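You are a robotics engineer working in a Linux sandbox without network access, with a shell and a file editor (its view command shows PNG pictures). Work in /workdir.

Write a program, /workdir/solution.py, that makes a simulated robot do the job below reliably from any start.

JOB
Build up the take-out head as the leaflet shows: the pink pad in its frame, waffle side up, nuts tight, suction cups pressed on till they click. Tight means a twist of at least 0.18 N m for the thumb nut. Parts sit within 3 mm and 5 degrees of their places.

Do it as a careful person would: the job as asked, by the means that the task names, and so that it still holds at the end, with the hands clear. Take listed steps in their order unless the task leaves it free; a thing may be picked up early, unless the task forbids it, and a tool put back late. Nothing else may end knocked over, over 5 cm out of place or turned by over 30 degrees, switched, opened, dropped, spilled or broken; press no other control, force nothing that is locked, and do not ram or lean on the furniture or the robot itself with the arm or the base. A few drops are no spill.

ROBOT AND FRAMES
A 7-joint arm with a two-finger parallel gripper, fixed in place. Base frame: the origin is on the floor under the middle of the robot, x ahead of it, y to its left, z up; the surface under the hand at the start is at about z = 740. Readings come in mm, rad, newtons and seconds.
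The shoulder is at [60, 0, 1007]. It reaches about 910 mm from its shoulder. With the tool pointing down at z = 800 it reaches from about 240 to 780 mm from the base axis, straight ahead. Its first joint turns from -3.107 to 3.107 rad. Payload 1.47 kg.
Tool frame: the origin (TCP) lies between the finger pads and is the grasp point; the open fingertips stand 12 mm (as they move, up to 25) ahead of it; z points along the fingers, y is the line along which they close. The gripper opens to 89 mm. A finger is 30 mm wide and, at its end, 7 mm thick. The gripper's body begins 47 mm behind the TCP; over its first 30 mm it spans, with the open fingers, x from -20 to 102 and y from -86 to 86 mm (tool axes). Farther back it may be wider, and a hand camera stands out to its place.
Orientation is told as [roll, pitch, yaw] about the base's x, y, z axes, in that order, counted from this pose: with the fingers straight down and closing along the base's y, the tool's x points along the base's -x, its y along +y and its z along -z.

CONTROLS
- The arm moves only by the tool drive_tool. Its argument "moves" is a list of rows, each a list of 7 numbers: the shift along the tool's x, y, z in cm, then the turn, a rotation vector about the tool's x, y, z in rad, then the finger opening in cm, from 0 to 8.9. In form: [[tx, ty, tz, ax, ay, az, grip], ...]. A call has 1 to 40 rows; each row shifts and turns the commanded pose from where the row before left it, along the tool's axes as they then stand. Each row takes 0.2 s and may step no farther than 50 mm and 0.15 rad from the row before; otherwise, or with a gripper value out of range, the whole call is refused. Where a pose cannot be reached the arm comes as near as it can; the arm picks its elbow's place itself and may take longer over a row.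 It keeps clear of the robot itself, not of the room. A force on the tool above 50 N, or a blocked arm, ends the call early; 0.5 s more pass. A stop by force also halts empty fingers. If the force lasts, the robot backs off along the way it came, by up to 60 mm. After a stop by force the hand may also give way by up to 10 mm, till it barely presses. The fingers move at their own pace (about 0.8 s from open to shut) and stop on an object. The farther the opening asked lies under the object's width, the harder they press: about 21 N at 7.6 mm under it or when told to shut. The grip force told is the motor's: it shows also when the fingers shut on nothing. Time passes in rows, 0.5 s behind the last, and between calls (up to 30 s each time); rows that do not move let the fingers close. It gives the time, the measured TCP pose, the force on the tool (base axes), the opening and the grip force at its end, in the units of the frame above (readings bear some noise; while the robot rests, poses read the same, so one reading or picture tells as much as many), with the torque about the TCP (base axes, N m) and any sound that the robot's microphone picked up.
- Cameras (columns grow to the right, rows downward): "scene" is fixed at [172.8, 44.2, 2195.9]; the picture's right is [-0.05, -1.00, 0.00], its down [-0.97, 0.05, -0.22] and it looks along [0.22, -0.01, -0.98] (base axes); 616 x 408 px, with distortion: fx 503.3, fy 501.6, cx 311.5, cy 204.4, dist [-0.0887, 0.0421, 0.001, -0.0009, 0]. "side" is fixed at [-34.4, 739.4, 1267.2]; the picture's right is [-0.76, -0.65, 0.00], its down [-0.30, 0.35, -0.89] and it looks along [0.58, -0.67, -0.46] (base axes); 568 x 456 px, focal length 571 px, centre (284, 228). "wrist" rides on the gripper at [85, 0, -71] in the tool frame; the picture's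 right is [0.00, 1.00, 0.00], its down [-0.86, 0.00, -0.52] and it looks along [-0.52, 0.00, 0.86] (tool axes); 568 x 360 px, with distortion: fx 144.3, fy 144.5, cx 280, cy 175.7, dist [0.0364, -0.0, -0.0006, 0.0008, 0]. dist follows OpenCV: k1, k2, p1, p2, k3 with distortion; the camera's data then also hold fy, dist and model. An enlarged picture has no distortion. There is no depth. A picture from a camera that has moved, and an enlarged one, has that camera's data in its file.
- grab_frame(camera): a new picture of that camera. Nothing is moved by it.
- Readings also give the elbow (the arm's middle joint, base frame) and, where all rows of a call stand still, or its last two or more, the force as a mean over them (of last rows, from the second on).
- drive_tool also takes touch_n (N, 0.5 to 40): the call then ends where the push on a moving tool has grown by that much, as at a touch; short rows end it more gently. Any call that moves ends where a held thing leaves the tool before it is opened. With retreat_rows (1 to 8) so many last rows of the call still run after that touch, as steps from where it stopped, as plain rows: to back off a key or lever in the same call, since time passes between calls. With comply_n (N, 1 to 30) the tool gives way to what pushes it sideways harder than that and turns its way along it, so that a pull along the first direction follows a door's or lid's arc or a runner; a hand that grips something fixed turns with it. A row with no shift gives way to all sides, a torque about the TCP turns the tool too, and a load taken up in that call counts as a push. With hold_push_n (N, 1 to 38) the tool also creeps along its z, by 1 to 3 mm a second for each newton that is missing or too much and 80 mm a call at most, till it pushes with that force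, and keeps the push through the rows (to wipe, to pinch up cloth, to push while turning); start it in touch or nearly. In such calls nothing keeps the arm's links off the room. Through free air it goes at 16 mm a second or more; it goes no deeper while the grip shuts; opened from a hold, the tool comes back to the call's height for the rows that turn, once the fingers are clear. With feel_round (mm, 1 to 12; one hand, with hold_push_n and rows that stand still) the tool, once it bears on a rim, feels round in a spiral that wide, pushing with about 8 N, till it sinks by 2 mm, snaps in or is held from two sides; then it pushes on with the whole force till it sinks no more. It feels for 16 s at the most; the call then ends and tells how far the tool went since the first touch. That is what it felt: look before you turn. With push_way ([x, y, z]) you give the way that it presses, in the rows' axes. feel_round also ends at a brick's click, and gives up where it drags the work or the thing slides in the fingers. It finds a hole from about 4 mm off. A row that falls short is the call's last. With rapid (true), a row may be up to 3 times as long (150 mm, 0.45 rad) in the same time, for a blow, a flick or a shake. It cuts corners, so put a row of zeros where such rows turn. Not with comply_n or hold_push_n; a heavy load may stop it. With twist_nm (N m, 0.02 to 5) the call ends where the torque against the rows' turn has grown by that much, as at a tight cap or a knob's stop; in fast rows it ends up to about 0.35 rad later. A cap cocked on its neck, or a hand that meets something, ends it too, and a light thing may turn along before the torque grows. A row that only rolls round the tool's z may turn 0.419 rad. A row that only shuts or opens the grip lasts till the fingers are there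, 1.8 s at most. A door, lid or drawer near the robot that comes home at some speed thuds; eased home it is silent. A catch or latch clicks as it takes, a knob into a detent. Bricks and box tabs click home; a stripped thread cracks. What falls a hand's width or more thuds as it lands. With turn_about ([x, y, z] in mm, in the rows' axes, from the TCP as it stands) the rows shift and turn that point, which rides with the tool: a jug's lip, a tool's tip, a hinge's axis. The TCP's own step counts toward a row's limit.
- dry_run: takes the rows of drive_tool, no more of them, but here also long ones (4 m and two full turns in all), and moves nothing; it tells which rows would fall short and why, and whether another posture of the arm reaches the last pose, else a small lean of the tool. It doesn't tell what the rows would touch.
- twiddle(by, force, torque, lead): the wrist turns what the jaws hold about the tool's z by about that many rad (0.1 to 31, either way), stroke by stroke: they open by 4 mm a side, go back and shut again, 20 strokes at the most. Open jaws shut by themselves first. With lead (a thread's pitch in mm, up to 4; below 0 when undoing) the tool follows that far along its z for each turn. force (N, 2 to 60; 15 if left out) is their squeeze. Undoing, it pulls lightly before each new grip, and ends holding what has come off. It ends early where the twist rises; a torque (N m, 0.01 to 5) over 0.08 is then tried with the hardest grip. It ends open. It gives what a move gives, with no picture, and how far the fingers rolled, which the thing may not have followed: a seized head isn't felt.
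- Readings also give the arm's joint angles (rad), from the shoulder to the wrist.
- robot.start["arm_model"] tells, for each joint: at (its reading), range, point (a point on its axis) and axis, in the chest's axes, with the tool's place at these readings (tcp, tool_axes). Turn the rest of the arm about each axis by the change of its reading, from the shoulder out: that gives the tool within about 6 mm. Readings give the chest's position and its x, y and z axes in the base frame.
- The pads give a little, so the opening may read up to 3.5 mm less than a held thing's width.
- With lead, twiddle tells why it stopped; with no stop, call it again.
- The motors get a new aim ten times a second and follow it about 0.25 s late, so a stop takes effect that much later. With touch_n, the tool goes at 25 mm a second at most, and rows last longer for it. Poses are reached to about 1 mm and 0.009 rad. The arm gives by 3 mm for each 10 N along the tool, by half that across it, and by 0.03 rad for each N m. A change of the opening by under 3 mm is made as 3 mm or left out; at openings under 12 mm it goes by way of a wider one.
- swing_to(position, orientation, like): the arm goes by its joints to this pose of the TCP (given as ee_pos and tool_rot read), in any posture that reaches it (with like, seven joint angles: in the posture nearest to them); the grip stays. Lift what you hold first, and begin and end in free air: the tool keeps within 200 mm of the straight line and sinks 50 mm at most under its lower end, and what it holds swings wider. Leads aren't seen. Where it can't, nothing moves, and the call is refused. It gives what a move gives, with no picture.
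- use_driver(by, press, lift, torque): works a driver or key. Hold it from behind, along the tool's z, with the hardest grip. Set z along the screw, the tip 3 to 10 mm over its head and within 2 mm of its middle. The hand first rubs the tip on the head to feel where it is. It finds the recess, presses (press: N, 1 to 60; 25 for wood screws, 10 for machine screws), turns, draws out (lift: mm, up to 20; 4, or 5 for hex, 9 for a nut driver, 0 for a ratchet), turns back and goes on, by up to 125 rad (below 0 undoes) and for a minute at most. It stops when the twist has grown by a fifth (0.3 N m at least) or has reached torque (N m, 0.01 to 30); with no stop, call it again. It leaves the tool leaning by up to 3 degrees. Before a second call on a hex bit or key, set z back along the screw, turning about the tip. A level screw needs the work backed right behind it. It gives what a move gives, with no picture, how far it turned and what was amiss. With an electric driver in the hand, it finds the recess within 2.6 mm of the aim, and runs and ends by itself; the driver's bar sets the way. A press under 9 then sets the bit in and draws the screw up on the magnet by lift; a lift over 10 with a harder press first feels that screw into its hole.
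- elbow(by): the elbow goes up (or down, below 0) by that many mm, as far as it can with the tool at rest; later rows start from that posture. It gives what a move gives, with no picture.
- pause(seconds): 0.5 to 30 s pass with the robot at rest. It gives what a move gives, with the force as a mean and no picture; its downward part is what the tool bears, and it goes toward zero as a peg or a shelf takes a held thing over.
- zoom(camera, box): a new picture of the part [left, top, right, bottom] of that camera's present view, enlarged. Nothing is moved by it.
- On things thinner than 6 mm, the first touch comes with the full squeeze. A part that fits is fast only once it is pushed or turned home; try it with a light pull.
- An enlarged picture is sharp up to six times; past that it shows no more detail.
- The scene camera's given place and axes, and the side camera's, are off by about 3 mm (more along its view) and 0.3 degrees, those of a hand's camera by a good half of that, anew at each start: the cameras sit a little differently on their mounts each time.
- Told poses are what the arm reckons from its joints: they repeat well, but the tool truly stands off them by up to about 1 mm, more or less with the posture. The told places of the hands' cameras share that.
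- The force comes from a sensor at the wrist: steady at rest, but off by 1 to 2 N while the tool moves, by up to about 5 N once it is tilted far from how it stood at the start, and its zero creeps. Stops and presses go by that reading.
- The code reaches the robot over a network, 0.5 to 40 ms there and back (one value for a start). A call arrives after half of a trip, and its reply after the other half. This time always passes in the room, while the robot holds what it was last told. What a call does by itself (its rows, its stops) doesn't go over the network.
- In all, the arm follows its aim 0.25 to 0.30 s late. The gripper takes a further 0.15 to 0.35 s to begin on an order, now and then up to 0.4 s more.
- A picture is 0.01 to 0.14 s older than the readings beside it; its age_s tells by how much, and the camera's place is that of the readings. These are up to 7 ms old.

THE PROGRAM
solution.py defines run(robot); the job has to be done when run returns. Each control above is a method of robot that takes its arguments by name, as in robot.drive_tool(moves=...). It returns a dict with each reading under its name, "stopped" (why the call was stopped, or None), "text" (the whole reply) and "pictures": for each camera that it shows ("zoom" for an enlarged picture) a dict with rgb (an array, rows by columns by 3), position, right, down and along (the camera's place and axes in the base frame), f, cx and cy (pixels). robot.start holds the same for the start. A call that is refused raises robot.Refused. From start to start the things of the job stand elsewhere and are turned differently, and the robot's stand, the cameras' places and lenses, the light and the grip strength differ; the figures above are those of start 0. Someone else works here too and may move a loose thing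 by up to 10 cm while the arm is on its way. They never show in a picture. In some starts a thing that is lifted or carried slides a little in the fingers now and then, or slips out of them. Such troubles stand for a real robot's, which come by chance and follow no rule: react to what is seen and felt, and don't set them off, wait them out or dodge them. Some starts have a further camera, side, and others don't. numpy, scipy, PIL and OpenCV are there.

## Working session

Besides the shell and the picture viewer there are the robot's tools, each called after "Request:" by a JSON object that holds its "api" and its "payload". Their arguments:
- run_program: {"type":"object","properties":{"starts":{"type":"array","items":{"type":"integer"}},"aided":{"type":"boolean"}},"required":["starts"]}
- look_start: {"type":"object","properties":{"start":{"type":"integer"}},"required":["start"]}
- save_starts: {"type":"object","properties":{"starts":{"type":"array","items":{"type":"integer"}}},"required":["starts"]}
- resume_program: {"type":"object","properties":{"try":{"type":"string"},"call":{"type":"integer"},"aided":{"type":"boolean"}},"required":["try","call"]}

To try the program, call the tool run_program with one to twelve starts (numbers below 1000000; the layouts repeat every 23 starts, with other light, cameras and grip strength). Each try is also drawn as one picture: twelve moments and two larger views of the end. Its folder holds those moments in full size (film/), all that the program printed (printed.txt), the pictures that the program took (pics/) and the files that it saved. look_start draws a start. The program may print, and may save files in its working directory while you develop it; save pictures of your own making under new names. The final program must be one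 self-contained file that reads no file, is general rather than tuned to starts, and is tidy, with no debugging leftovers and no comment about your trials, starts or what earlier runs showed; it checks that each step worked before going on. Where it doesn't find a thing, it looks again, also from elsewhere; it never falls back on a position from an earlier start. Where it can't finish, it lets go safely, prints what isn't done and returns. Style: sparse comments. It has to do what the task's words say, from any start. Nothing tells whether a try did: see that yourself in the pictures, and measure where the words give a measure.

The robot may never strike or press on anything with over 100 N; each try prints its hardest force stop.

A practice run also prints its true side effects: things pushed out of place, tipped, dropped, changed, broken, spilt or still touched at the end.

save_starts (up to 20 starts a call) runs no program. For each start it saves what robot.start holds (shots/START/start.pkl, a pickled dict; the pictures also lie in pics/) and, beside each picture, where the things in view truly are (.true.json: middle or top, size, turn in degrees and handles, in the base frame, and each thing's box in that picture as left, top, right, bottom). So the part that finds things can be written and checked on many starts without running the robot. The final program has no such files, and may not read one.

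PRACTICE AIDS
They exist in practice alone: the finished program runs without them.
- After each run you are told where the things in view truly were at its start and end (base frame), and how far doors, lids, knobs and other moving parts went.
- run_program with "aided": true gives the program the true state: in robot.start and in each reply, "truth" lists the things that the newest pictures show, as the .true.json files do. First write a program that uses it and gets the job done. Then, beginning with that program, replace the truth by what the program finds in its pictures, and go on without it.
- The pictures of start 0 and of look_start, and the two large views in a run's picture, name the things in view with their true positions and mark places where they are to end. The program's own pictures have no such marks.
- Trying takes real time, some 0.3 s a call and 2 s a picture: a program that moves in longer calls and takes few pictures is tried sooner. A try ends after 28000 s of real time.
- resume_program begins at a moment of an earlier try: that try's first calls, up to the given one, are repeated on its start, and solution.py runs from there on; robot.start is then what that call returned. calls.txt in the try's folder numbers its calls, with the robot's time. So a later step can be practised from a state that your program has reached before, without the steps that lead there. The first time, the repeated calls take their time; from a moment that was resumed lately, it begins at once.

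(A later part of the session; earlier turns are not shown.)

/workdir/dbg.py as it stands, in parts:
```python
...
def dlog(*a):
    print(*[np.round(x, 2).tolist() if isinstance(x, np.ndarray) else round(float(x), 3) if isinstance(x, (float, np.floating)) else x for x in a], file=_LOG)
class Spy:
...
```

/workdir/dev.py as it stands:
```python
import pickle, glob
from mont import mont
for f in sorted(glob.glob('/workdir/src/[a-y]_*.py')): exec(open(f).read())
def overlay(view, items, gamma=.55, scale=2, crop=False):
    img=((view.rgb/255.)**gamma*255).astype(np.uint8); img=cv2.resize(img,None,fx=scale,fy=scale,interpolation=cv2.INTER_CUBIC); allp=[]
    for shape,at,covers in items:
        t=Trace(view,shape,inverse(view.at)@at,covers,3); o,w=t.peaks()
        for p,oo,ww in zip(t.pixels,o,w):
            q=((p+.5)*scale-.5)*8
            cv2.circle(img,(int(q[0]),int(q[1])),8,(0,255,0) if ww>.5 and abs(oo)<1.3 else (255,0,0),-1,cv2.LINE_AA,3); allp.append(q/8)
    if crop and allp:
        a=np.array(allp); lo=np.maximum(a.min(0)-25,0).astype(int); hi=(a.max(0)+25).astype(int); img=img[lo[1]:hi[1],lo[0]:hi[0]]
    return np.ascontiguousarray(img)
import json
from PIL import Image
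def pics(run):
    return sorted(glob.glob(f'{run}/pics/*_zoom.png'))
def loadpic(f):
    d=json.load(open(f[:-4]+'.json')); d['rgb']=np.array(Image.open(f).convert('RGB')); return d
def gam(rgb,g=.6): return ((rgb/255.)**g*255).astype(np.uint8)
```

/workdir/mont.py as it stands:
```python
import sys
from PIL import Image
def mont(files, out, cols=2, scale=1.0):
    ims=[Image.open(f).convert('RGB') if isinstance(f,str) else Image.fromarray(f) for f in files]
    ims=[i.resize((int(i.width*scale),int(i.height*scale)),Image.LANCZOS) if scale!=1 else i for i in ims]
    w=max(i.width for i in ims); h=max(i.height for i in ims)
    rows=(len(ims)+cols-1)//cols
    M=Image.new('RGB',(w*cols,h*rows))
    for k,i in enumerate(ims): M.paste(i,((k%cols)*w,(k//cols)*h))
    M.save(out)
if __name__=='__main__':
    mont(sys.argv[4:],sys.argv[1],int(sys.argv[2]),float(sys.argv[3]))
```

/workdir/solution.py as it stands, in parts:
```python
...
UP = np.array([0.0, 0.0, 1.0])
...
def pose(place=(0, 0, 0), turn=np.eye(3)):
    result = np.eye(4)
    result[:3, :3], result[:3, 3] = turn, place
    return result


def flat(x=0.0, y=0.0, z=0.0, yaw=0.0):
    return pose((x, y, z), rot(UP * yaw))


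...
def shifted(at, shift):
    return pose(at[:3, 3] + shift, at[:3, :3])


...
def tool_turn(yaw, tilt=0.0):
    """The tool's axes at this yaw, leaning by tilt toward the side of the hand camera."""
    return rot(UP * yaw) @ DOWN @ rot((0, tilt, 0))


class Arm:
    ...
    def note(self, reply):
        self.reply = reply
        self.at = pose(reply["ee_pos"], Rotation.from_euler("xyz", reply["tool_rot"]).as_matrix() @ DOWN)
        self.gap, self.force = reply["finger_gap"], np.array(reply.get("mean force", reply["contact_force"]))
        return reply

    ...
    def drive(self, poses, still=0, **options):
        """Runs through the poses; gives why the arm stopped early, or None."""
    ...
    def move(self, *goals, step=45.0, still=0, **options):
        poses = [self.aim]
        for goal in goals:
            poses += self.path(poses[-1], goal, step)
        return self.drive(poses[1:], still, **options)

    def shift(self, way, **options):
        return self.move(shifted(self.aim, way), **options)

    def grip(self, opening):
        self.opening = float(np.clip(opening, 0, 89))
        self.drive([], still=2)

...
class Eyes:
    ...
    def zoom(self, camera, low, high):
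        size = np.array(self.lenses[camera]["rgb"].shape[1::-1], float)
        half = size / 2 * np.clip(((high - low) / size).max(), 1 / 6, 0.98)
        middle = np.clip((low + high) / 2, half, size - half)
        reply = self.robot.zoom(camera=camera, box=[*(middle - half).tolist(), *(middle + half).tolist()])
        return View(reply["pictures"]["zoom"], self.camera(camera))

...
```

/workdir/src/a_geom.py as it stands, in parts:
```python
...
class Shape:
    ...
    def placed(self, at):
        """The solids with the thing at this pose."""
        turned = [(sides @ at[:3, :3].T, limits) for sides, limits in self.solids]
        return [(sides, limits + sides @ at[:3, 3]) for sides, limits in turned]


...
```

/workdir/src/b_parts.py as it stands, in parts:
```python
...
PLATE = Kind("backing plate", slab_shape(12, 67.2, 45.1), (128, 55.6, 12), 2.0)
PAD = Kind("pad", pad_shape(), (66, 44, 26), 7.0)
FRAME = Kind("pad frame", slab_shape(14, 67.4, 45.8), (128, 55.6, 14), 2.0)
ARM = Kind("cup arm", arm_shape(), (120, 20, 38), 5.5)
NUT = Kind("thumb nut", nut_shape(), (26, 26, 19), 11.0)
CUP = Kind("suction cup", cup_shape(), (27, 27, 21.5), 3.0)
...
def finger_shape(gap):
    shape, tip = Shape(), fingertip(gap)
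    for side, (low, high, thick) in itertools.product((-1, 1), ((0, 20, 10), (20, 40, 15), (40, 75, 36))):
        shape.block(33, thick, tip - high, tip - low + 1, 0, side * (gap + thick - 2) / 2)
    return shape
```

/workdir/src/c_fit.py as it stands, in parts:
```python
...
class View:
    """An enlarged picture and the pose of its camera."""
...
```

```bash
cd /workdir; sed -n '1,200p' runs/007_start0/log.txt | grep -n -E "PICK|HELD|HEAD|PLACED|seat|NUT" ; sed -n '/PICK suction/,$p' runs/007_start0/log.txt | cut -c1-420
```

```text
4:PICK backing plate [367.94, 246.92, 740.06] 0.525 0.966 1.0
11:HELD [-0.59, 0.18, 23.14] [-0.26, -0.06, 22.97] [-0.07, -0.02, 0.02] 0.942 0.91
12:HEAD [-0.21, -0.05, -0.05] 1.0 0.043
13:seat [619.15, 20.7, 795.47]
20:PLACED [0.06, -0.55, -0.51] [-0.17, -0.13, 0.13] 0.836 1.0
24:PICK pad [525.29, 233.95, 740.28] -0.467 0.907 1.0
31:HELD [-0.39, 0.48, 30.12] [-2.89, 0.06, 31.71] [-0.18, -1.55, -0.01] 0.84 0.798
32:HEAD [0.04, -0.04, -0.05] 0.827 0.167
33:seat [618.74, 18.87, 813.18]
40:PLACED [1.75, 0.3, 0.51] [-0.07, -3.22, 0.15] 0.854 1.0
44:PICK pad frame [650.2, 389.63, 740.09] 1.88 0.976 1.0
51:HELD [-0.12, -0.33, 23.91] [-0.03, 0.08, 23.24] [-0.12, 0.25, -0.34] 0.934 0.911
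52:HEAD [0.3, -0.63, 0.05] 0.758 0.099
53:seat [619.29, 20.83, 807.74]
60:PLACED [1.36, -1.51, 4.36] [-0.19, 0.56, -0.24] 0.6 1.0
64:PICK cup arm [458.27, 24.27, 740.29] 1.279 0.905 1.0
71:HELD [0.14, 0.62, 30.21] [0.32, 0.24, 29.91] [-0.36, 0.18, -0.21] 0.833 0.857
72:HEAD [0.36, 0.36, -0.01] 0.627 0.382
73:seat [618.85, 128.82, 798.51]
80:PLACED [-0.11, 0.32, -0.05] [0.22, 0.24, 0.09] 0.812 1.0
84:PICK suction cup [319.4, -73.01, 740.33] -0.0 0.96 1.0
91:HELD [-0.05, -0.11, 28.17] [-2.85, -0.35, 30.1] [0.09, 0.26, 0.0] 0.456 0.638
92:HEAD [-0.18, -0.2, -0.0] 0.875 0.012
93:seat [572.68, 126.29, 828.25]
106:PLACED [-0.17, -0.45, 1.69] [-0.28, -0.35, 0.0] 0.895 1.0
110:PICK thumb nut [509.58, -206.72, 740.17] 0.0 0.856 1.0
117:HELD [-0.08, 0.45, 36.04] [-0.94, -0.35, 36.8] [-0.08, 1.22, 0.0] 0.515 0.769
118:HEAD [-0.16, -0.13, 0.01] 0.54 0.179
119:seat [619.83, -33.04, 835.3]
124:NUT [-0.08, 0.02, 6.2] 0.868 1.0
127:NUT [-0.06, 0.04, 5.09] 0.856 1.0
130:NUT [0.01, 0.15, 3.96] 0.832 1.0
133:NUT [-0.06, 0.04, 2.88] 0.856 1.0
136:NUT [-0.14, -0.04, 1.88] 0.826 1.0
139:NUT [0.01, 0.05, 0.97] 0.838 1.0
PICK suction cup [319.4, -73.01, 740.33] -0.0 0.96 1.0
  #64 drive 1  t 95.2 [319.3, -72.6, 792.2] [0.0, -0.005, 2.4] F [-0.7, 0.3, -0.2] Mz -0.01 g 48.4 0.0 q3 -0.346 
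  #65 drive 5 {'touch_n': 5} t 96.8 [319.5, -73.0, 768.6] [-0.002, -0.003, 2.401] F [-0.5, 0.1, -0.3] Mz 0.0 g 48.4 0.1 q3 -0.365 
  #66 drive 2  t 98.7 [319.4, -73.0, 768.5] [0.004, 0.002, 2.4] F [-0.6, 0.2, 0.1] Mz -0.01 g 22.3 21.4 q3 -0.356 
  #67 drive 3  t 99.8 [319.4, -72.1, 889.3] [0.0, 0.0, 2.398] F [-0.5, 0.2, -0.5] Mz -0.02 g 22.3 21.0 q3 -0.269 
  #68 drive 11  t 102.6 [570.7, 128.3, 842.6] [0.006, 0.0, 2.403] F [-0.2, 0.3, 0.2] Mz -0.01 g 22.3 20.8 q3 -0.038 
  #69 zoom wrist
HELD [-0.05, -0.11, 28.17] [-2.85, -0.35, 30.1] [0.09, 0.26, 0.0] 0.456 0.638
HEAD [-0.18, -0.2, -0.0] 0.875 0.012
seat [572.68, 126.29, 828.25]
  #70 drive 1  t 103.9 [572.9, 126.0, 845.3] [-0.007, 0.002, 2.404] F [-0.3, 0.1, -0.6] Mz -0.02 g 22.3 20.7 q3 -0.037 
  #71 drive 7 {'touch_n': 4} t 105.7 [572.9, 126.2, 834.2] [-0.007, 0.0, 2.404] F [-0.6, 0.1, 0.3] Mz 0.0 g 22.3 20.5 q3 -0.037 stopped in row 6: TOUCH ['stopped in row 6']
  #72 drive 3  t 106.8 [573.1, 126.2, 834.2] [-0.007, 0.0, 2.404] F [-1.7, -0.1, 3.5] Mz 0.0 g 22.3 20.7 q3 -0.037 
  #73 drive 3  t 108.0 [573.3, 126.3, 834.1] [-0.007, 0.0, 2.404] F [-3.5, -0.7, 6.9] Mz 0.01 g 22.9 20.4 q3 -0.037 
  #74 drive 3  t 109.2 [573.4, 126.3, 833.7] [-0.011, 0.002, 2.403] F [-3.6, -1.1, 8.9] Mz 0.02 g 22.9 21.2 q3 -0.037 
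  #75 drive 3  t 110.4 [573.8, 125.7, 830.7] [-0.009, 0.002, 2.403] F [-2.2, -0.8, 7.0] Mz 0.01 g 22.3 21.2 q3 -0.037 
  #76 drive 3  t 111.5 [574.6, 125.6, 829.8] [-0.011, 0.003, 2.403] F [-1.6, -0.9, 8.2] Mz 0.0 g 22.3 20.9 q3 -0.037 
  #77 drive 3  t 112.7 [575.1, 125.8, 828.5] [-0.012, 0.003, 2.403] F [-0.5, -0.6, 8.1] Mz 0.0 g 25.6 21.2 q3 -0.037 
  #78 drive 2  t 114.5 [575.2, 125.9, 828.4] [-0.012, 0.003, 2.403] F [-0.5, 0.2, -0.1] Mz -0.01 g 34.7 0.0 q3 -0.037 
  #79 drive 1  t 115.3 [573.1, 126.2, 853.8] [0.0, 0.003, 2.393] F [-0.6, -0.1, -0.4] Mz -0.01 g 34.7 0.0 q3 -0.042 
  #80 drive 1  t 116.0 [573.4, 126.2, 853.7] [0.0, 0.003, 2.395] F [-0.3, 0.1, -0.4] Mz -0.02 g 34.7 0.0 q3 -0.042 
  #81 zoom wrist
PLACED [-0.17, -0.45, 1.69] [-0.28, -0.35, 0.0] 0.895 1.0
  #82 drive 1  t 117.0 [573.4, 126.4, 889.9] [-0.002, 0.003, 2.395] F [-0.2, -0.2, -0.3] Mz -0.02 g 34.7 0.0 q3 -0.042 
  #83 drive 11  t 119.8 [511.3, -206.4, 819.0] [0.0, -0.002, 2.405] F [0.0, 0.3, 0.0] Mz -0.02 g 47.5 0.0 q3 -0.283 
  #84 zoom wrist
PICK thumb nut [509.58, -206.72, 740.17] 0.0 0.856 1.0
  #85 drive 1  t 120.8 [510.1, -206.5, 801.2] [0.0, -0.002, 2.403] F [0.1, -0.1, -0.2] Mz 0.0 g 47.5 0.0 q3 -0.274 
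  #86 drive 6 {'touch_n': 5} t 122.5 [509.6, -205.9, 775.6] [0.0, -0.002, 2.396] F [-0.2, -0.1, -0.4] Mz -0.01 g 47.5 0.1 q3 -0.26 
  #87 drive 2  t 124.1 [510.0, -206.5, 776.2] [0.0, -0.002, 2.396] F [-0.1, -0.1, 0.0] Mz 0.0 g 25.9 21.0 q3 -0.26 
  #88 drive 3  t 125.3 [509.1, -206.1, 889.0] [0.002, -0.002, 2.396] F [-0.2, 0.1, -1.0] Mz -0.02 g 25.9 20.6 q3 -0.307 
  #89 drive 7  t 127.3 [619.9, -31.1, 857.7] [-0.005, 0.003, 2.407] F [-0.2, 0.1, -1.0] Mz -0.01 g 25.9 21.3 q3 -0.155 
  #90 zoom wrist
HELD [-0.08, 0.45, 36.04] [-0.94, -0.35, 36.8] [-0.08, 1.22, 0.0] 0.515 0.769
HEAD [-0.16, -0.13, 0.01] 0.54 0.179
seat [619.83, -33.04, 835.3]
  #91 drive 1  t 128.6 [619.8, -33.8, 857.6] [0.0, -0.004, 2.398] F [0.3, 0.2, -0.9] Mz -0.02 g 25.9 21.3 q3 -0.157 
  #92 drive 9 {'touch_n': 4} t 130.4 [620.2, -33.5, 846.9] [0.0, -0.004, 2.398] F [-0.5, 0.1, -0.9] Mz -0.01 g 25.9 21.0 q3 -0.155 stopped in row 6: TOUCH ['stopped in row 6']
  #93 twidd 0 {'by': 6.28, 'lead': 1.0, 'torque': 0.25} t 165.5 [618.9, -31.6, 843.5] [0.007, -0.002, 2.391] F [-0.2, 0.0, 0.0] Mz 0.0 g 39.6 0.2 q3 -0.15 fingers rolled: 6.283 strokes: 4 ['fingers rolled', 'strokes']
  #94 zoom wrist
NUT [-0.08, 0.02, 6.2] 0.868 1.0
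  #95 twidd 0 {'by': 6.28, 'lead': 1.0, 'torque': 0.25} t 195.2 [619.3, -32.0, 841.8] [0.005, 0.0, 2.393] F [0.0, -0.1, -0.3] Mz -0.02 g 38.3 0.0 q3 -0.143 fingers rolled: 6.283 strokes: 4 ['fingers rolled', 'strokes']
  #96 zoom wrist
NUT [-0.06, 0.04, 5.09] 0.856 1.0
  #97 twidd 0 {'by': 6.28, 'lead': 1.0, 'torque': 0.25} t 224.3 [619.9, -32.0, 840.4] [0.016, -0.005, 2.395] F [-0.2, 0.0, -0.3] Mz -0.02 g 38.9 0.1 q3 -0.143 fingers rolled: 6.283 strokes: 4 ['fingers rolled', 'strokes']
  #98 zoom wrist
NUT [0.01, 0.15, 3.96] 0.832 1.0
  #99 twidd 0 {'by': 6.28, 'lead': 1.0, 'torque': 0.25} t 254.1 [619.4, -31.8, 839.5] [0.016, -0.005, 2.396] F [-0.2, 0.1, -0.1] Mz -0.01 g 38.9 0.1 q3 -0.141 fingers rolled: 6.283 strokes: 4 ['fingers rolled', 'strokes']
  #100 zoom wrist
NUT [-0.06, 0.04, 2.88] 0.856 1.0
  #101 twidd 0 {'by': 6.28, 'lead': 1.0, 'torque': 0.25} t 284.1 [619.3, -31.8, 837.9] [0.018, -0.005, 2.396] F [-0.2, -0.3, 0.3] Mz -0.01 g 38.9 0.0 q3 -0.14 fingers rolled: 6.283 strokes: 4 ['fingers rolled', 'strokes']
  #102 zoom wrist
NUT [-0.14, -0.04, 1.88] 0.826 1.0
  #103 twidd 0 {'by': 6.28, 'lead': 1.0, 'torque': 0.25} t 313.6 [619.8, -31.7, 836.9] [0.026, -0.007, 2.4] F [0.0, 0.1, 0.2] Mz -0.01 g 38.9 0.0 q3 -0.141 fingers rolled: 6.283 strokes: 4 ['fingers rolled', 'strokes']
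  #104 zoom wrist
NUT [0.01, 0.05, 0.97] 0.838 1.0
  #105 drive 2  t 314.7 [619.8, -32.0, 888.8] [0.028, -0.007, 2.399] F [-0.3, -0.3, -0.7] Mz 0.0 g 38.3 0.1 q3 -0.148 
```

```bash
cd /workdir && cat > t4.py <<'E'
from dev import *
V=pickle.load(open('runs/007_start0/views.pkl','rb'))
K={k.name:k for k in (PLATE,PAD,FRAME,ARM,NUT,CUP)}
ims=[]
for d in V[:7]:
    v=View(d,d['at']); k=K[d['kind']]
    if d['kind'] in('pad','suction cup','thumb nut'):
        ims.append(overlay(v,[(k.shape,d['fit'],finger_shape(d['gap']).placed(d['arm']))],scale=1.5))
mont(ims,'tmp/o.png',2)
E
python t4.py
```

```text
(no output)
```

View /workdir/tmp/o.png

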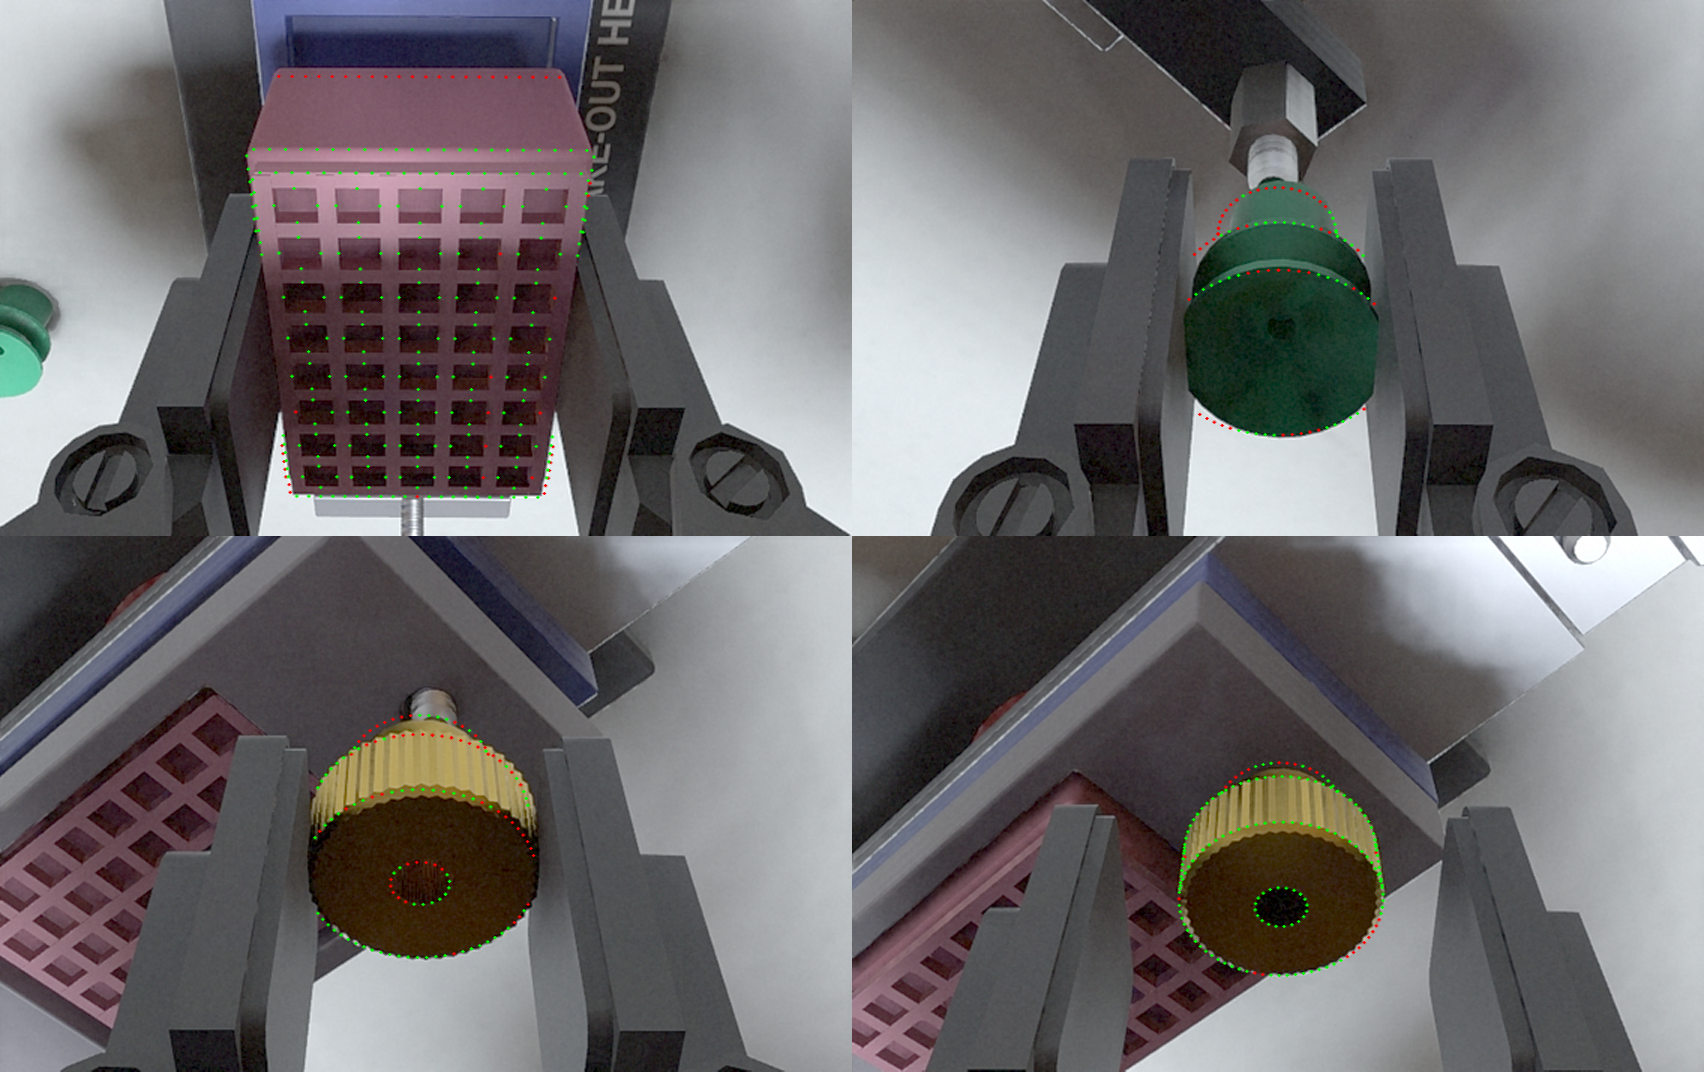

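```bash
cd /workdir && sed -n '64,84p' runs/007_start0/calls.txt | cut -c1-200; tail -3 runs/007_start0/calls.txt | cut -c1-200
cat > exp.py <<'E'
def run(robot):
    robot=Spy(robot); arm=Arm(robot); arm.opening=0
    eyes=Eyes.__new__(Eyes); 
    dlog(list(robot.start.keys()))
    t=pose((570.7,128.3,845),arm.at[:3,:3]); arm.aim=arm.at
    arm.move(t,still=1); arm.move(shifted(t,-UP*30),step=3,touch_n=4)
    for k in range(14):
        arm.shift(-UP*1.5,still=2)
        if arm.force[2]>28: break
    arm.move(shifted(arm.aim,UP*5),still=2)
    arm.grip(36); arm.shift(UP*35)
    r=robot.zoom(camera='wrist',box=[200,100,360,200])
E
cat src/[a-y]_*.py dbg.py exp.py > solution.py
```

```text
64 95.2 s drive_tool
65 96.8 s drive_tool
66 98.7 s drive_tool
67 99.8 s drive_tool
68 102.6 s drive_tool
69 102.7 s zoom
70 103.9 s drive_tool
71 105.7 s drive_tool
72 106.8 s drive_tool
73 108.0 s drive_tool
74 109.2 s drive_tool
75 110.4 s drive_tool
76 111.5 s drive_tool
77 112.7 s drive_tool
78 114.5 s drive_tool
79 115.3 s drive_tool
80 116.0 s drive_tool
81 116.1 s zoom
82 117.0 s drive_tool
83 119.8 s drive_tool
84 119.8 s zoom
103 313.6 s twiddle
104 313.6 s zoom
105 314.7 s drive_tool
```

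Request:
{"api": "resume_program", "payload": {"try": "007_start0", "call": 80}}

```text
start 0: the program ran to its end; ended at 137 s after 18 calls; force stops 0; side effects: none; picture: runs/008_start0/film.png
truly, at the start (base frame, mm): backing plate middle [369.0, 247.0, 746.0], turned 30.0 degrees; pink waffle pad middle [527.0, 234.0, 753.0], turned -27.0 degrees; pad frame middle [651.0, 389.0, 747.0], turned 108.0 degrees; cup arm middle [459.0, 24.0, 759.0], turned 163.0 degrees; cup arm middle [843.0, -218.0, 759.0], turned 175.0 degrees; thumb nut middle [552.0, -314.0, 749.0], turned 105.0 degrees; suction cup middle [732.0, 96.0, 751.0], turned 1.0 degrees; thumb nut middle [493.0, -106.0, 749.0], turned -20.0 degrees; suction cup middle [642.0, -158.0, 751.0], turned -175.0 degrees; thumb nut middle [510.0, -208.0, 749.0], turned 112.0 degrees; suction cup middle [320.0, -74.0, 751.0], turned -172.0 degrees; thumb nut middle [571.0, -401.0, 749.0], turned 73.0 degrees; suction cup middle [749.0, -274.0, 751.0], turned 73.0 degrees
truly, at the end (base frame, mm): backing plate middle [620.0, 20.0, 778.0], turned -90.0 degrees; pink waffle pad middle [620.0, 20.0, 793.0], turned -90.0 degrees; pad frame middle [621.0, 21.0, 801.0], turned 90.0 degrees; cup arm middle [620.0, 128.0, 787.0], turned -90.0 degrees; cup arm middle [843.0, -218.0, 759.0], turned 175.0 degrees; thumb nut middle [552.0, -314.0, 749.0], turned 105.0 degrees; suction cup middle [732.0, 96.0, 751.0], turned 1.0 degrees; thumb nut middle [493.0, -106.0, 749.0], turned -20.0 degrees; suction cup middle [642.0, -158.0, 751.0], turned -175.0 degrees; thumb nut middle [510.0, -208.0, 749.0], turned 112.0 degrees; suction cup middle [572.0, 128.0, 809.0], turned -173.0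 degrees; thumb nut middle [571.0, -401.0, 749.0], turned 73.0 degrees; suction cup middle [749.0, -274.0, 751.0], turned 73.0 degrees; leaflet middle [922.0, 126.0, 873.0], turned -101.0 degrees
```

```bash
cd /workdir && cut -c1-330 runs/008_start0/log.txt; ls runs/008_start0/pics; sed -n '/HELD.*23.91/,/PICK cup/p' runs/007_start0/log.txt | cut -c1-250
```

```text
['stopped', 'text', 'time', 'ee_pos', 'tool_rot', 'contact_force', 'mean force', 'moment', 'finger_gap', 'gripper_force', 'joint angles', 'elbow', "joints allow a turn about the tool's z of", 'chest position', 'chest axes', 'pictures', 'arm_model']
  #1 drive 2  t 117.0 [570.6, 127.8, 845.1] [0.0, 0.002, 2.395] F [-0.4, -0.6, -0.3] Mz -0.01 g 0.0 17.3 q3 -0.04 
  #2 drive 11 {'touch_n': 4} t 118.1 [570.9, 127.8, 844.8] [0.0, 0.002, 2.395] F [-0.5, -0.5, 0.6] Mz -0.01 g 0.0 17.2 q3 -0.04 stopped in row 3: TOUCH ['stopped in row 3']
  #3 drive 3  t 119.2 [570.3, 128.0, 844.4] [-0.002, 0.003, 2.395] F [-0.4, -0.6, 2.6] Mz -0.01 g 0.0 14.6 q3 -0.04 
  #4 drive 3  t 120.4 [570.6, 128.1, 844.4] [-0.002, 0.003, 2.395] F [-2.1, -0.9, 5.1] Mz -0.01 g 0.0 15.2 q3 -0.04 
  #5 drive 3  t 121.6 [570.8, 128.1, 844.3] [0.0, 0.003, 2.395] F [-3.0, -1.1, 6.9] Mz -0.01 g 0.0 15.2 q3 -0.04 
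  #6 drive 3  t 122.8 [570.8, 128.4, 843.1] [-0.002, 0.005, 2.393] F [-2.8, -1.1, 7.8] Mz -0.02 g 0.0 14.7 q3 -0.04 heard: snap ['heard']
  #7 drive 3  t 123.9 [570.8, 128.5, 843.1] [-0.004, 0.005, 2.393] F [-3.7, -1.3, 9.7] Mz -0.03 g 0.0 15.1 q3 -0.04 
  #8 drive 3  t 125.1 [570.8, 128.5, 843.1] [-0.004, 0.005, 2.393] F [-4.7, -1.6, 11.5] Mz -0.04 g 0.0 15.3 q3 -0.04 
  #9 drive 3  t 126.3 [570.9, 128.7, 843.1] [-0.004, 0.005, 2.393] F [-6.3, -2.0, 15.2] Mz -0.04 g 0.0 14.8 q3 -0.04 
  #10 drive 3  t 127.5 [570.9, 128.6, 843.1] [-0.004, 0.004, 2.395] F [-6.9, -1.2, 16.6] Mz -0.05 g 0.0 14.8 q3 -0.038 
  #11 drive 3  t 128.6 [571.1, 128.9, 843.1] [-0.004, 0.005, 2.393] F [-9.0, -1.8, 20.4] Mz -0.04 g 0.0 15.2 q3 -0.04 
  #12 drive 3  t 129.8 [571.1, 128.9, 843.1] [-0.005, 0.004, 2.395] F [-10.6, -2.0, 23.3] Mz -0.04 g 0.0 15.6 q3 -0.038 
  #13 drive 3  t 131.0 [571.5, 129.0, 843.1] [-0.005, 0.004, 2.395] F [-11.5, -2.1, 25.6] Mz -0.03 g 0.0 15.0 q3 -0.038 
  #14 drive 3  t 132.2 [571.6, 129.2, 843.1] [-0.005, 0.004, 2.395] F [-13.2, -2.4, 29.1] Mz -0.04 g 0.0 15.3 q3 -0.038 
  #15 drive 3  t 133.3 [571.6, 129.2, 843.1] [-0.004, 0.004, 2.395] F [-8.9, -1.7, 20.5] Mz -0.04 g 0.0 15.3 q3 -0.038 
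  #16 drive 2  t 135.8 [571.2, 129.1, 843.5] [0.0, 0.002, 2.395] F [-0.2, 0.1, 0.2] Mz 0.0 g 36.0 0.0 q3 -0.038 
  #17 drive 1  t 136.5 [570.3, 127.8, 866.7] [0.0, 0.003, 2.395] F [-0.6, -0.1, -0.7] Mz -0.01 g 36.0 0.0 q3 -0.04 
  #18 zoom wrist
121_zoom.json
121_zoom.png
HELD [-0.12, -0.33, 23.91] [-0.03, 0.08, 23.24] [-0.12, 0.25, -0.34] 0.934 0.911
HEAD [0.3, -0.63, 0.05] 0.758 0.099
seat [619.29, 20.83, 807.74]
  #40 drive 1  t 64.7 [619.2, 20.4, 844.4] [0.002, 0.004, 1.569] F [-0.8, 0.3, -0.9] Mz -0.01 g 56.0 20.9 q3 -0.271 
  #41 drive 13 {'touch_n': 4} t 67.4 [619.6, 21.7, 817.6] [0.002, 0.002, 1.569] F [-0.6, 0.1, 0.3] Mz 0.0 g 56.0 20.9 q3 -0.26 stopped in row 11: TOUCH ['stopped in row 11']
  #42 drive 2  t 68.8 [619.5, 21.7, 817.7] [-0.007, 0.002, 1.569] F [-0.1, 0.2, -0.4] Mz 0.0 g 63.2 0.0 q3 -0.26 
  #43 drive 1  t 69.6 [619.2, 21.6, 859.9] [-0.009, 0.002, 1.569] F [-0.6, 0.2, -0.5] Mz 0.0 g 63.2 0.0 q3 -0.276 
  #44 drive 1  t 70.3 [619.4, 21.3, 860.0] [-0.007, 0.002, 1.569] F [-0.3, 0.2, -0.2] Mz -0.01 g 63.2 0.0 q3 -0.276 
  #45 zoom wrist
PLACED [1.36, -1.51, 4.36] [-0.19, 0.56, -0.24] 0.6 1.0
  #46 drive 1  t 71.4 [618.8, 21.5, 889.6] [-0.007, 0.002, 1.571] F [-0.4, 0.3, -0.3] Mz -0.01 g 63.2 0.1 q3 -0.283 
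  #47 drive 7  t 73.4 [458.6, 24.4, 820.8] [0.007, 0.001, 1.28] F [0.0, 0.2, 0.1] Mz 0.0 g 42.5 0.0 q3 -0.302 
  #48 zoom wrist
PICK cup arm [458.27, 24.27, 740.29] 1.279 0.905 1.0
```

```bash
cd /workdir
cat > exp.py <<'E'
def run(robot):
    robot=Spy(robot); arm=Arm(robot)
    arm.aim=arm.at
    arm.move(pose((619.4,-32.1,836.5),tool_turn(2.4)),still=1)
    r=arm.note(robot.twiddle(by=12,lead=1.0,torque=.25)); arm.aim=arm.at
    dlog(r['text'])
    arm.opening=36
    arm.move(pose((619.4,-32.1,835.5),tool_turn(2.4)),still=1)
    arm.grip(0)
    for k in range(14):
        arm.drive([arm.aim@flat(yaw=.02)],still=2)
        if abs(arm.reply['moment'][2])>.6: break
    arm.grip(36)
E
cat src/[a-y]_*.py dbg.py exp.py > solution.py
```

```text
(no output)
```

Request:
{"api": "resume_program", "payload": {"try": "007_start0", "call": 103}}

```text
start 0: the program ran to its end; ended at 383 s after 19 calls; force stops 0; side effects: none; picture: runs/009_start0/film.png
truly, at the start (base frame, mm): backing plate middle [369.0, 247.0, 746.0], turned 30.0 degrees; pink waffle pad middle [527.0, 234.0, 753.0], turned -27.0 degrees; pad frame middle [651.0, 389.0, 747.0], turned 108.0 degrees; cup arm middle [459.0, 24.0, 759.0], turned 163.0 degrees; cup arm middle [843.0, -218.0, 759.0], turned 175.0 degrees; thumb nut middle [552.0, -314.0, 749.0], turned 105.0 degrees; suction cup middle [732.0, 96.0, 751.0], turned 1.0 degrees; thumb nut middle [493.0, -106.0, 749.0], turned -20.0 degrees; suction cup middle [642.0, -158.0, 751.0], turned -175.0 degrees; thumb nut middle [510.0, -208.0, 749.0], turned 112.0 degrees; suction cup middle [320.0, -74.0, 751.0], turned -172.0 degrees; thumb nut middle [571.0, -401.0, 749.0], turned 73.0 degrees; suction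 cup middle [749.0, -274.0, 751.0], turned 73.0 degrees
truly, at the end (base frame, mm): backing plate middle [620.0, 20.0, 778.0], turned -90.0 degrees; pink waffle pad middle [620.0, 20.0, 793.0], turned -90.0 degrees; pad frame middle [620.0, 20.0, 791.0], turned 90.0 degrees; cup arm middle [619.0, 128.0, 787.0], turned -90.0 degrees; cup arm middle [843.0, -218.0, 759.0], turned 175.0 degrees; thumb nut middle [552.0, -314.0, 749.0], turned 105.0 degrees; suction cup middle [732.0, 96.0, 751.0], turned 1.0 degrees; thumb nut middle [493.0, -106.0, 749.0], turned -20.0 degrees; suction cup middle [642.0, -158.0, 751.0], turned -175.0 degrees; thumb nut middle [620.0, -33.0, 807.0], turned 125.0 degrees; suction cup middle [572.0, 128.0, 810.0], turned -172.0 degrees; thumb nut middle [571.0, -401.0, 749.0], turned 73.0 degrees; suction cup middle [749.0, -274.0, 751.0], turned 73.0 degrees; leaflet middle [922.0, 126.0, 873.0], turned -101.0 degrees
```

```bash
cd /workdir; cut -c1-330 runs/009_start0/log.txt
```

```text
  #1 drive 2  t 314.6 [619.6, -33.0, 836.3] [0.002, -0.005, 2.4] F [0.1, -0.2, 0.0] Mz -0.02 g 38.9 0.0 q3 -0.134 
  #2 twidd 0 {'by': 12, 'lead': 1.0, 'torque': 0.25} t 361.4 [618.3, -32.5, 835.1] [0.002, -0.003, -2.824] F [-0.3, -0.1, 0.4] Mz -0.01 g 38.9 0.0 q3 0.042 fingers rolled: 6.196 strokes: 6 stopped: the twist at the wrist rose to the torque asked for 
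time: 361.4
ee_pos: [618.3, -32.5, 835.1]
tool_rot: [0.002, -0.003, -2.824]
contact_force: [-0.3, -0.1, 0.4]
mean force: [-0.28, -0.08, 0.47]
moment: [0.03, -0.04, -0.01]
finger_gap: 38.9
gripper_force: 0.0
joint angles: [-0.094, 0.449, 0.042, 1.838, -0.03, 0.859, -0.354]
elbow: [234.1, -14.1, 1248.1]
chest position: [0.2, -0.2, 1007.2]
chest axes: [[1.0, 0.0, 0.0], [0.0, 1.0, 0.0], [0.0, 0.0, 1.0]]
fingers rolled: 6.196
strokes: 6
stopped: the twist at the wrist rose to the torque asked for
  #3 drive 10  t 364.0 [618.8, -32.3, 835.2] [0.0, -0.003, 2.398] F [-0.3, 0.4, -0.2] Mz -0.01 g 36.0 0.1 q3 -0.134 
  #4 drive 2  t 365.6 [619.6, -32.2, 835.2] [0.0, -0.003, 2.398] F [-0.9, -0.3, 0.5] Mz -0.03 g 25.6 20.9 q3 -0.134 
  #5 drive 3  t 366.7 [619.6, -32.2, 835.2] [0.0, -0.004, 2.388] F [-0.8, 0.0, 0.1] Mz 0.19 g 25.6 21.2 q3 -0.136 
  #6 drive 3  t 367.9 [619.5, -32.2, 835.2] [0.002, -0.004, 2.365] F [-0.4, 0.0, 0.2] Mz 0.13 g 25.6 21.4 q3 -0.141 
  #7 drive 3  t 369.1 [619.5, -32.2, 835.2] [0.002, -0.004, 2.344] F [-0.4, 0.1, 0.1] Mz 0.17 g 25.6 20.6 q3 -0.145 
  #8 drive 3  t 370.3 [619.5, -32.2, 835.2] [0.001, -0.004, 2.321] F [-0.3, 0.0, 0.6] Mz 0.14 g 25.6 21.3 q3 -0.148 
  #9 drive 3  t 371.4 [619.5, -32.2, 835.2] [0.002, -0.004, 2.304] F [-0.7, 0.0, 0.3] Mz 0.17 g 25.6 20.7 q3 -0.152 
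  #10 drive 3  t 372.6 [619.5, -32.2, 835.2] [0.002, -0.004, 2.286] F [-0.6, 0.0, 0.5] Mz 0.15 g 25.9 20.8 q3 -0.154 
  #11 drive 3  t 373.8 [619.5, -32.2, 835.2] [0.002, -0.004, 2.264] F [-0.6, -0.1, 0.6] Mz 0.1 g 25.9 21.1 q3 -0.159 
  #12 drive 3  t 374.9 [619.5, -32.2, 835.2] [0.002, -0.004, 2.241] F [-0.2, -0.2, 0.3] Mz 0.15 g 25.9 20.8 q3 -0.162 
  #13 drive 3  t 376.1 [619.4, -32.1, 835.2] [0.002, -0.004, 2.222] F [-0.2, 0.0, 0.2] Mz 0.15 g 25.9 20.7 q3 -0.166 
  #14 drive 3  t 377.3 [619.4, -32.1, 835.2] [0.002, -0.003, 2.204] F [-0.5, -0.1, 0.0] Mz 0.14 g 25.9 20.7 q3 -0.168 
  #15 drive 3  t 378.5 [619.4, -32.1, 835.2] [0.002, -0.004, 2.18] F [-0.4, 0.1, 0.1] Mz 0.1 g 25.9 20.8 q3 -0.173 
  #16 drive 3  t 379.6 [619.4, -32.1, 835.2] [0.002, -0.003, 2.162] F [-0.4, 0.2, 0.4] Mz 0.13 g 25.9 20.8 q3 -0.175 
  #17 drive 3  t 380.8 [619.4, -32.1, 835.2] [0.002, -0.003, 2.143] F [-0.6, -0.3, 0.4] Mz 0.12 g 25.9 21.1 q3 -0.178 
  #18 drive 3  t 382.0 [619.3, -32.1, 835.2] [0.002, -0.004, 2.119] F [-0.6, 0.1, 0.2] Mz 0.09 g 25.9 20.9 q3 -0.183 
  #19 drive 2  t 383.4 [619.4, -32.1, 835.2] [0.002, -0.004, 2.119] F [-0.4, 0.1, 0.2] Mz -0.01 g 36.0 0.0 q3 -0.183 
```

```bash
cd /workdir && cat > exp.py <<'E'
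def run(robot):
    robot=Spy(robot); arm=Arm(robot)
    arm.aim=arm.at; arm.opening=36
    def ang():
        r=robot.grab_frame(camera='wrist')
        dlog([t for t in r['truth'] if 'nut' in t['name'] and abs(t['middle'][0]-620)<10])
    def home():
        arm.grip(36); arm.move(pose((619.4,-32.1,835.5),tool_turn(3.0)),still=1)
    home(); ang()
    for rate in (.02,.1):
      for tq in (.2,.3,.45):
        arm.grip(0)
        arm.drive([arm.aim@flat(yaw=rate*(k+1)) for k in range(15)],twist_nm=tq)
        home(); ang()
    for tq in (.3,.4,.6):
        r=arm.note(robot.twiddle(by=3,lead=1.0,torque=tq)); arm.aim=arm.at
        home(); ang()
E
cat src/[a-y]_*.py dbg.py exp.py > solution.py
```

```text
(no output)
```

Request:
{"api": "resume_program", "payload": {"try": "009_start0", "call": 105, "aided": true}}

```text
start 0: the program crashed; ended at 365 s after 3 calls; force stops 0; side effects: none; picture: runs/010_start0/film.png
truly, at the start (base frame, mm): backing plate middle [369.0, 247.0, 746.0], turned 30.0 degrees; pink waffle pad middle [527.0, 234.0, 753.0], turned -27.0 degrees; pad frame middle [651.0, 389.0, 747.0], turned 108.0 degrees; cup arm middle [459.0, 24.0, 759.0], turned 163.0 degrees; cup arm middle [843.0, -218.0, 759.0], turned 175.0 degrees; thumb nut middle [552.0, -314.0, 749.0], turned 105.0 degrees; suction cup middle [732.0, 96.0, 751.0], turned 1.0 degrees; thumb nut middle [493.0, -106.0, 749.0], turned -20.0 degrees; suction cup middle [642.0, -158.0, 751.0], turned -175.0 degrees; thumb nut middle [510.0, -208.0, 749.0], turned 112.0 degrees; suction cup middle [320.0, -74.0, 751.0], turned -172.0 degrees; thumb nut middle [571.0, -401.0, 749.0], turned 73.0 degrees; suction cup middle [749.0, -274.0, 751.0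], turned 73.0 degrees
truly, at the end (base frame, mm): backing plate middle [620.0, 20.0, 778.0], turned -90.0 degrees; pink waffle pad middle [620.0, 20.0, 793.0], turned -90.0 degrees; pad frame middle [620.0, 20.0, 791.0], turned 90.0 degrees; cup arm middle [619.0, 128.0, 787.0], turned -90.0 degrees; cup arm middle [843.0, -218.0, 759.0], turned 175.0 degrees; thumb nut middle [552.0, -314.0, 749.0], turned 105.0 degrees; suction cup middle [732.0, 96.0, 751.0], turned 1.0 degrees; thumb nut middle [493.0, -106.0, 749.0], turned -20.0 degrees; suction cup middle [642.0, -158.0, 751.0], turned -175.0 degrees; thumb nut middle [620.0, -33.0, 807.0], turned 127.0 degrees; suction cup middle [572.0, 128.0, 810.0], turned -172.0 degrees; thumb nut middle [571.0, -401.0, 749.0], turned 73.0 degrees; suction cup middle [749.0, -274.0, 751.0], turned 73.0 degrees; leaflet middle [922.0, 126.0, 873.0], turned -101.0 degrees
Traceback (most recent call last):
  File "solution.py", line 615, in run
    home(); ang()
            ~~~^^
  File "solution.py", line 612, in ang
    dlog([t for t in r['truth'] if 'nut' in t['name'] and abs(t['middle'][0]-620)<10])
                                                              ~^^^^^^^^^^
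KeyError: 'middle'
```

```bash
cd /workdir && ls shots/0/pics; python -c "
import json,glob
d=json.load(open(glob.glob('shots/0/pics/*scene.true.json')[0])); print(type(d)); print(d[:2] if isinstance(d,list) else {k:(v[:2] if isinstance(v,list) else v) for k,v in d.items()})"
```

```text
000_scene.json
000_scene.png
000_scene.true.json
000_side.json
000_side.png
000_side.true.json
000_wrist.json
000_wrist.png
000_wrist.true.json
<class 'dict'>
{'time_s': 0.0, 'things': [{'name': 'backing plate', 'centre': [369.0, 247.0, 746.0], 'size': [128.0, 56.0, 12.0], 'yaw': 30.0, 'tilt': 0, 'foot_top_z': [740.0, 752.0], 'box': [222, 232, 257, 273]}, {'name': 'pink waffle pad', 'centre': [527.0, 234.0, 753.0], 'size': [66.0, 44.0, 26.0], 'yaw': -27.0, 'tilt': 0, 'foot_top_z': [740.0, 766.0]}]}
```

```bash
cd /workdir && sed -i "s/t\['middle'\]/t['centre']/; s/dlog(\[t for t in r/dlog([(t['centre'],t['yaw']) for t in r/" exp.py && cat src/[a-y]_*.py dbg.py exp.py > solution.py
```

```text
(no output)
```

Request:
{"api": "resume_program", "payload": {"try": "009_start0", "call": 105, "aided": true}}

```text
start 0: the program ran to its end; ended at 470 s after 45 calls; force stops 0; side effects: none; picture: runs/011_start0/film.png
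truly, at the start (base frame, mm): backing plate middle [369.0, 247.0, 746.0], turned 30.0 degrees; pink waffle pad middle [527.0, 234.0, 753.0], turned -27.0 degrees; pad frame middle [651.0, 389.0, 747.0], turned 108.0 degrees; cup arm middle [459.0, 24.0, 759.0], turned 163.0 degrees; cup arm middle [843.0, -218.0, 759.0], turned 175.0 degrees; thumb nut middle [552.0, -314.0, 749.0], turned 105.0 degrees; suction cup middle [732.0, 96.0, 751.0], turned 1.0 degrees; thumb nut middle [493.0, -106.0, 749.0], turned -20.0 degrees; suction cup middle [642.0, -158.0, 751.0], turned -175.0 degrees; thumb nut middle [510.0, -208.0, 749.0], turned 112.0 degrees; suction cup middle [320.0, -74.0, 751.0], turned -172.0 degrees; thumb nut middle [571.0, -401.0, 749.0], turned 73.0 degrees; suction cup middle [749.0, -274.0, 751.0], turned 73.0 degrees
truly, at the end (base frame, mm): backing plate middle [620.0, 20.0, 778.0], turned -90.0 degrees; pink waffle pad middle [620.0, 20.0, 793.0], turned -90.0 degrees; pad frame middle [620.0, 20.0, 791.0], turned 90.0 degrees; cup arm middle [619.0, 128.0, 787.0], turned -90.0 degrees; cup arm middle [843.0, -218.0, 759.0], turned 175.0 degrees; thumb nut middle [552.0, -314.0, 749.0], turned 105.0 degrees; suction cup middle [732.0, 96.0, 751.0], turned 1.0 degrees; thumb nut middle [493.0, -106.0, 749.0], turned -20.0 degrees; suction cup middle [642.0, -158.0, 751.0], turned -175.0 degrees; thumb nut middle [620.0, -33.0, 807.0], turned 122.0 degrees; suction cup middle [572.0, 128.0, 810.0], turned -172.0 degrees; thumb nut middle [571.0, -401.0, 749.0], turned 73.0 degrees; suction cup middle [749.0, -274.0, 751.0], turned 73.0 degrees; leaflet middle [922.0, 126.0, 873.0], turned -101.0 degrees
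```

```bash
cd /workdir && cut -c1-300 runs/011_start0/log.txt | grep -v -E "drive [0-9]+  t|grab_frame"
```

```text
[([620.0, -33.0, 807.0], 127.0)]
  #5 drive 15 {'twist_nm': 0.2} t 367.2 [619.7, -32.1, 835.3] [0.002, -0.003, 2.979] F [0.0, 0.5, 0.2] Mz -0.1 g 25.2 21.2 q3 -0.038 stopped in row 3: the torque grew by the amount asked; the commanded pose is now the measured one ['stopped in row 3']
[([620.0, -33.0, 807.0], 127.0)]
  #10 drive 15 {'twist_nm': 0.3} t 373.4 [619.8, -32.1, 835.3] [0.002, -0.004, 2.937] F [-0.4, 0.3, 0.3] Mz -0.04 g 25.6 21.6 q3 -0.045 stopped in row 5: the torque grew by the amount asked; the commanded pose is now the measured one ['stopped in row 5']
[([620.0, -33.0, 807.0], 127.0)]
  #15 drive 15 {'twist_nm': 0.45} t 381.3 [619.5, -32.1, 835.4] [0.002, 0.003, 2.707] F [-0.3, 0.2, 0.2] Mz 0.1 g 25.9 21.0 q3 -0.086 
[([620.0, -33.0, 807.0], 126.0)]
  #20 drive 15 {'twist_nm': 0.2} t 386.4 [619.7, -32.2, 835.4] [-0.005, 0.004, 2.95] F [0.0, 0.4, 0.1] Mz -0.03 g 25.2 20.9 q3 -0.04 stopped in row 3: the torque grew by the amount asked; the commanded pose is now the measured one ['stopped in row 3']
[([620.0, -33.0, 807.0], 126.0)]
  #25 drive 15 {'twist_nm': 0.3} t 394.9 [619.3, -31.8, 835.5] [0.002, -0.005, 1.506] F [-0.3, 0.1, 0.7] Mz 0.06 g 25.6 20.6 q3 -0.286 
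[([620.0, -33.0, 807.0], 125.0)]
  #30 drive 15 {'twist_nm': 0.45} t 405.6 [619.2, -32.3, 835.7] [0.002, 0.002, 1.504] F [-0.7, 0.3, 0.5] Mz 0.06 g 25.6 20.5 q3 -0.29 
[([620.0, -33.0, 807.0], 124.0)]
  #34 twidd 0 {'by': 3, 'lead': 1.0, 'torque': 0.3} t 427.9 [619.3, -32.1, 834.7] [-0.004, -0.002, 0.023] F [-0.2, 0.0, 0.2] Mz -0.01 g 39.2 0.0 q3 -0.552 fingers rolled: 3.002 strokes: 3 
[([620.0, -33.0, 807.0], 123.0)]
  #38 twidd 0 {'by': 3, 'lead': 1.0, 'torque': 0.4} t 445.8 [620.3, -32.2, 835.1] [0.0, -0.004, 0.004] F [-0.5, 0.0, 0.3] Mz -0.01 g 39.2 0.1 q3 -0.553 fingers rolled: 3.002 strokes: 2 
[([620.0, -33.0, 807.0], 123.0)]
  #42 twidd 0 {'by': 3, 'lead': 1.0, 'torque': 0.6} t 462.5 [619.1, -31.3, 834.5] [0.0, 0.003, -0.005] F [-0.6, 0.0, 0.3] Mz -0.02 g 39.2 0.2 q3 -0.557 fingers rolled: 3.002 strokes: 2 
[([620.0, -33.0, 807.0], 122.0)]
```

```bash
cd /workdir
cat ortho_test.py; python - <<'E'
import pickle, numpy as np
L=pickle.load(open('/workdir/runs/004_start3/log.pkl','rb'))
for tag,r,p in L: print(tag, None if r is None else (r.get('ee_pos'),r.get('tool_rot')), p['rgb'].shape, round(p['f']), p.get('dist'))
E
```

```text
import pickle, numpy as np, cv2
from mont import mont
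def proj(pic,P):
    C=np.array([pic['right'],pic['down'],pic['along']]); v=(P-pic['position'])@C.T
    x=v[...,:2]/v[...,2:]; return x*pic['f']+[pic['cx'],pic['cy']]
outs=[]
for s in range(12):
    L=pickle.load(open(f'runs/004_start{s}/log.pkl','rb'))
    res=2
    X,Y=np.meshgrid(np.arange(1150,200,-res),np.arange(750,-600,-res),indexing='ij')
    P=np.dstack([X,Y,np.full(X.shape,755.)])
    acc=np.zeros(X.shape+(3,),np.uint8)
    for tag,r,pic in L:
        if tag!='tile': continue
        u=proj(pic,P).astype(np.float32); h,w=pic['rgb'].shape[:2]
        m=(u[...,0]>0)&(u[...,0]<w-1)&(u[...,1]>0)&(u[...,1]<h-1)
        acc[m]=cv2.remap(cv2.GaussianBlur(pic['rgb'],(0,0),.7),u[...,0],u[...,1],cv2.INTER_LINEAR)[m]
    cv2.circle(acc,(750//res,(1150-60)//res),715//res,(255,0,0),1)
    cv2.putText(acc,str(s),(5,25),0,1,(255,255,0),2)
    outs.append(acc)
mont(outs,'tmp/a.png',3,.9)
scene ([251.4, -269.1, 1019.9], [-0.003, 0.0, 2.187]) (408, 616, 3) 453 [-0.0887  0.0421  0.001  -0.0009  0.    ]
tile ([251.4, -269.1, 1019.9], [-0.003, 0.0, 2.187]) (411, 616, 3) 1196 None
tile ([251.4, -269.1, 1019.9], [-0.003, 0.0, 2.187]) (411, 616, 3) 1210 None
tile ([251.4, -269.1, 1019.9], [-0.003, 0.0, 2.187]) (411, 616, 3) 1201 None
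tile ([251.4, -269.1, 1019.9], [-0.003, 0.0, 2.187]) (411, 616, 3) 1230 None
tile ([251.4, -269.1, 1019.9], [-0.003, 0.0, 2.187]) (411, 616, 3) 1258 None
tile ([251.4, -269.1, 1019.9], [-0.003, 0.0, 2.187]) (411, 616, 3) 1235 None
tile ([251.4, -269.1, 1019.9], [-0.003, 0.0, 2.187]) (411, 616, 3) 1192 None
tile ([251.4, -269.1, 1019.9], [-0.003, 0.0, 2.187]) (411, 616, 3) 1206 None
tile ([251.4, -269.1, 1019.9], [-0.003, 0.0, 2.187]) (411, 616, 3) 1196 None
wrist ([429.4, 101.9, 1019.6], [-0.003, 0.002, -0.035]) (360, 568, 3) 144 [ 0.0364 -0.     -0.0006  0.0008  0.    ]
```

```bash
cd /workdir && python ortho_test.py
```

```text
(no output)
```

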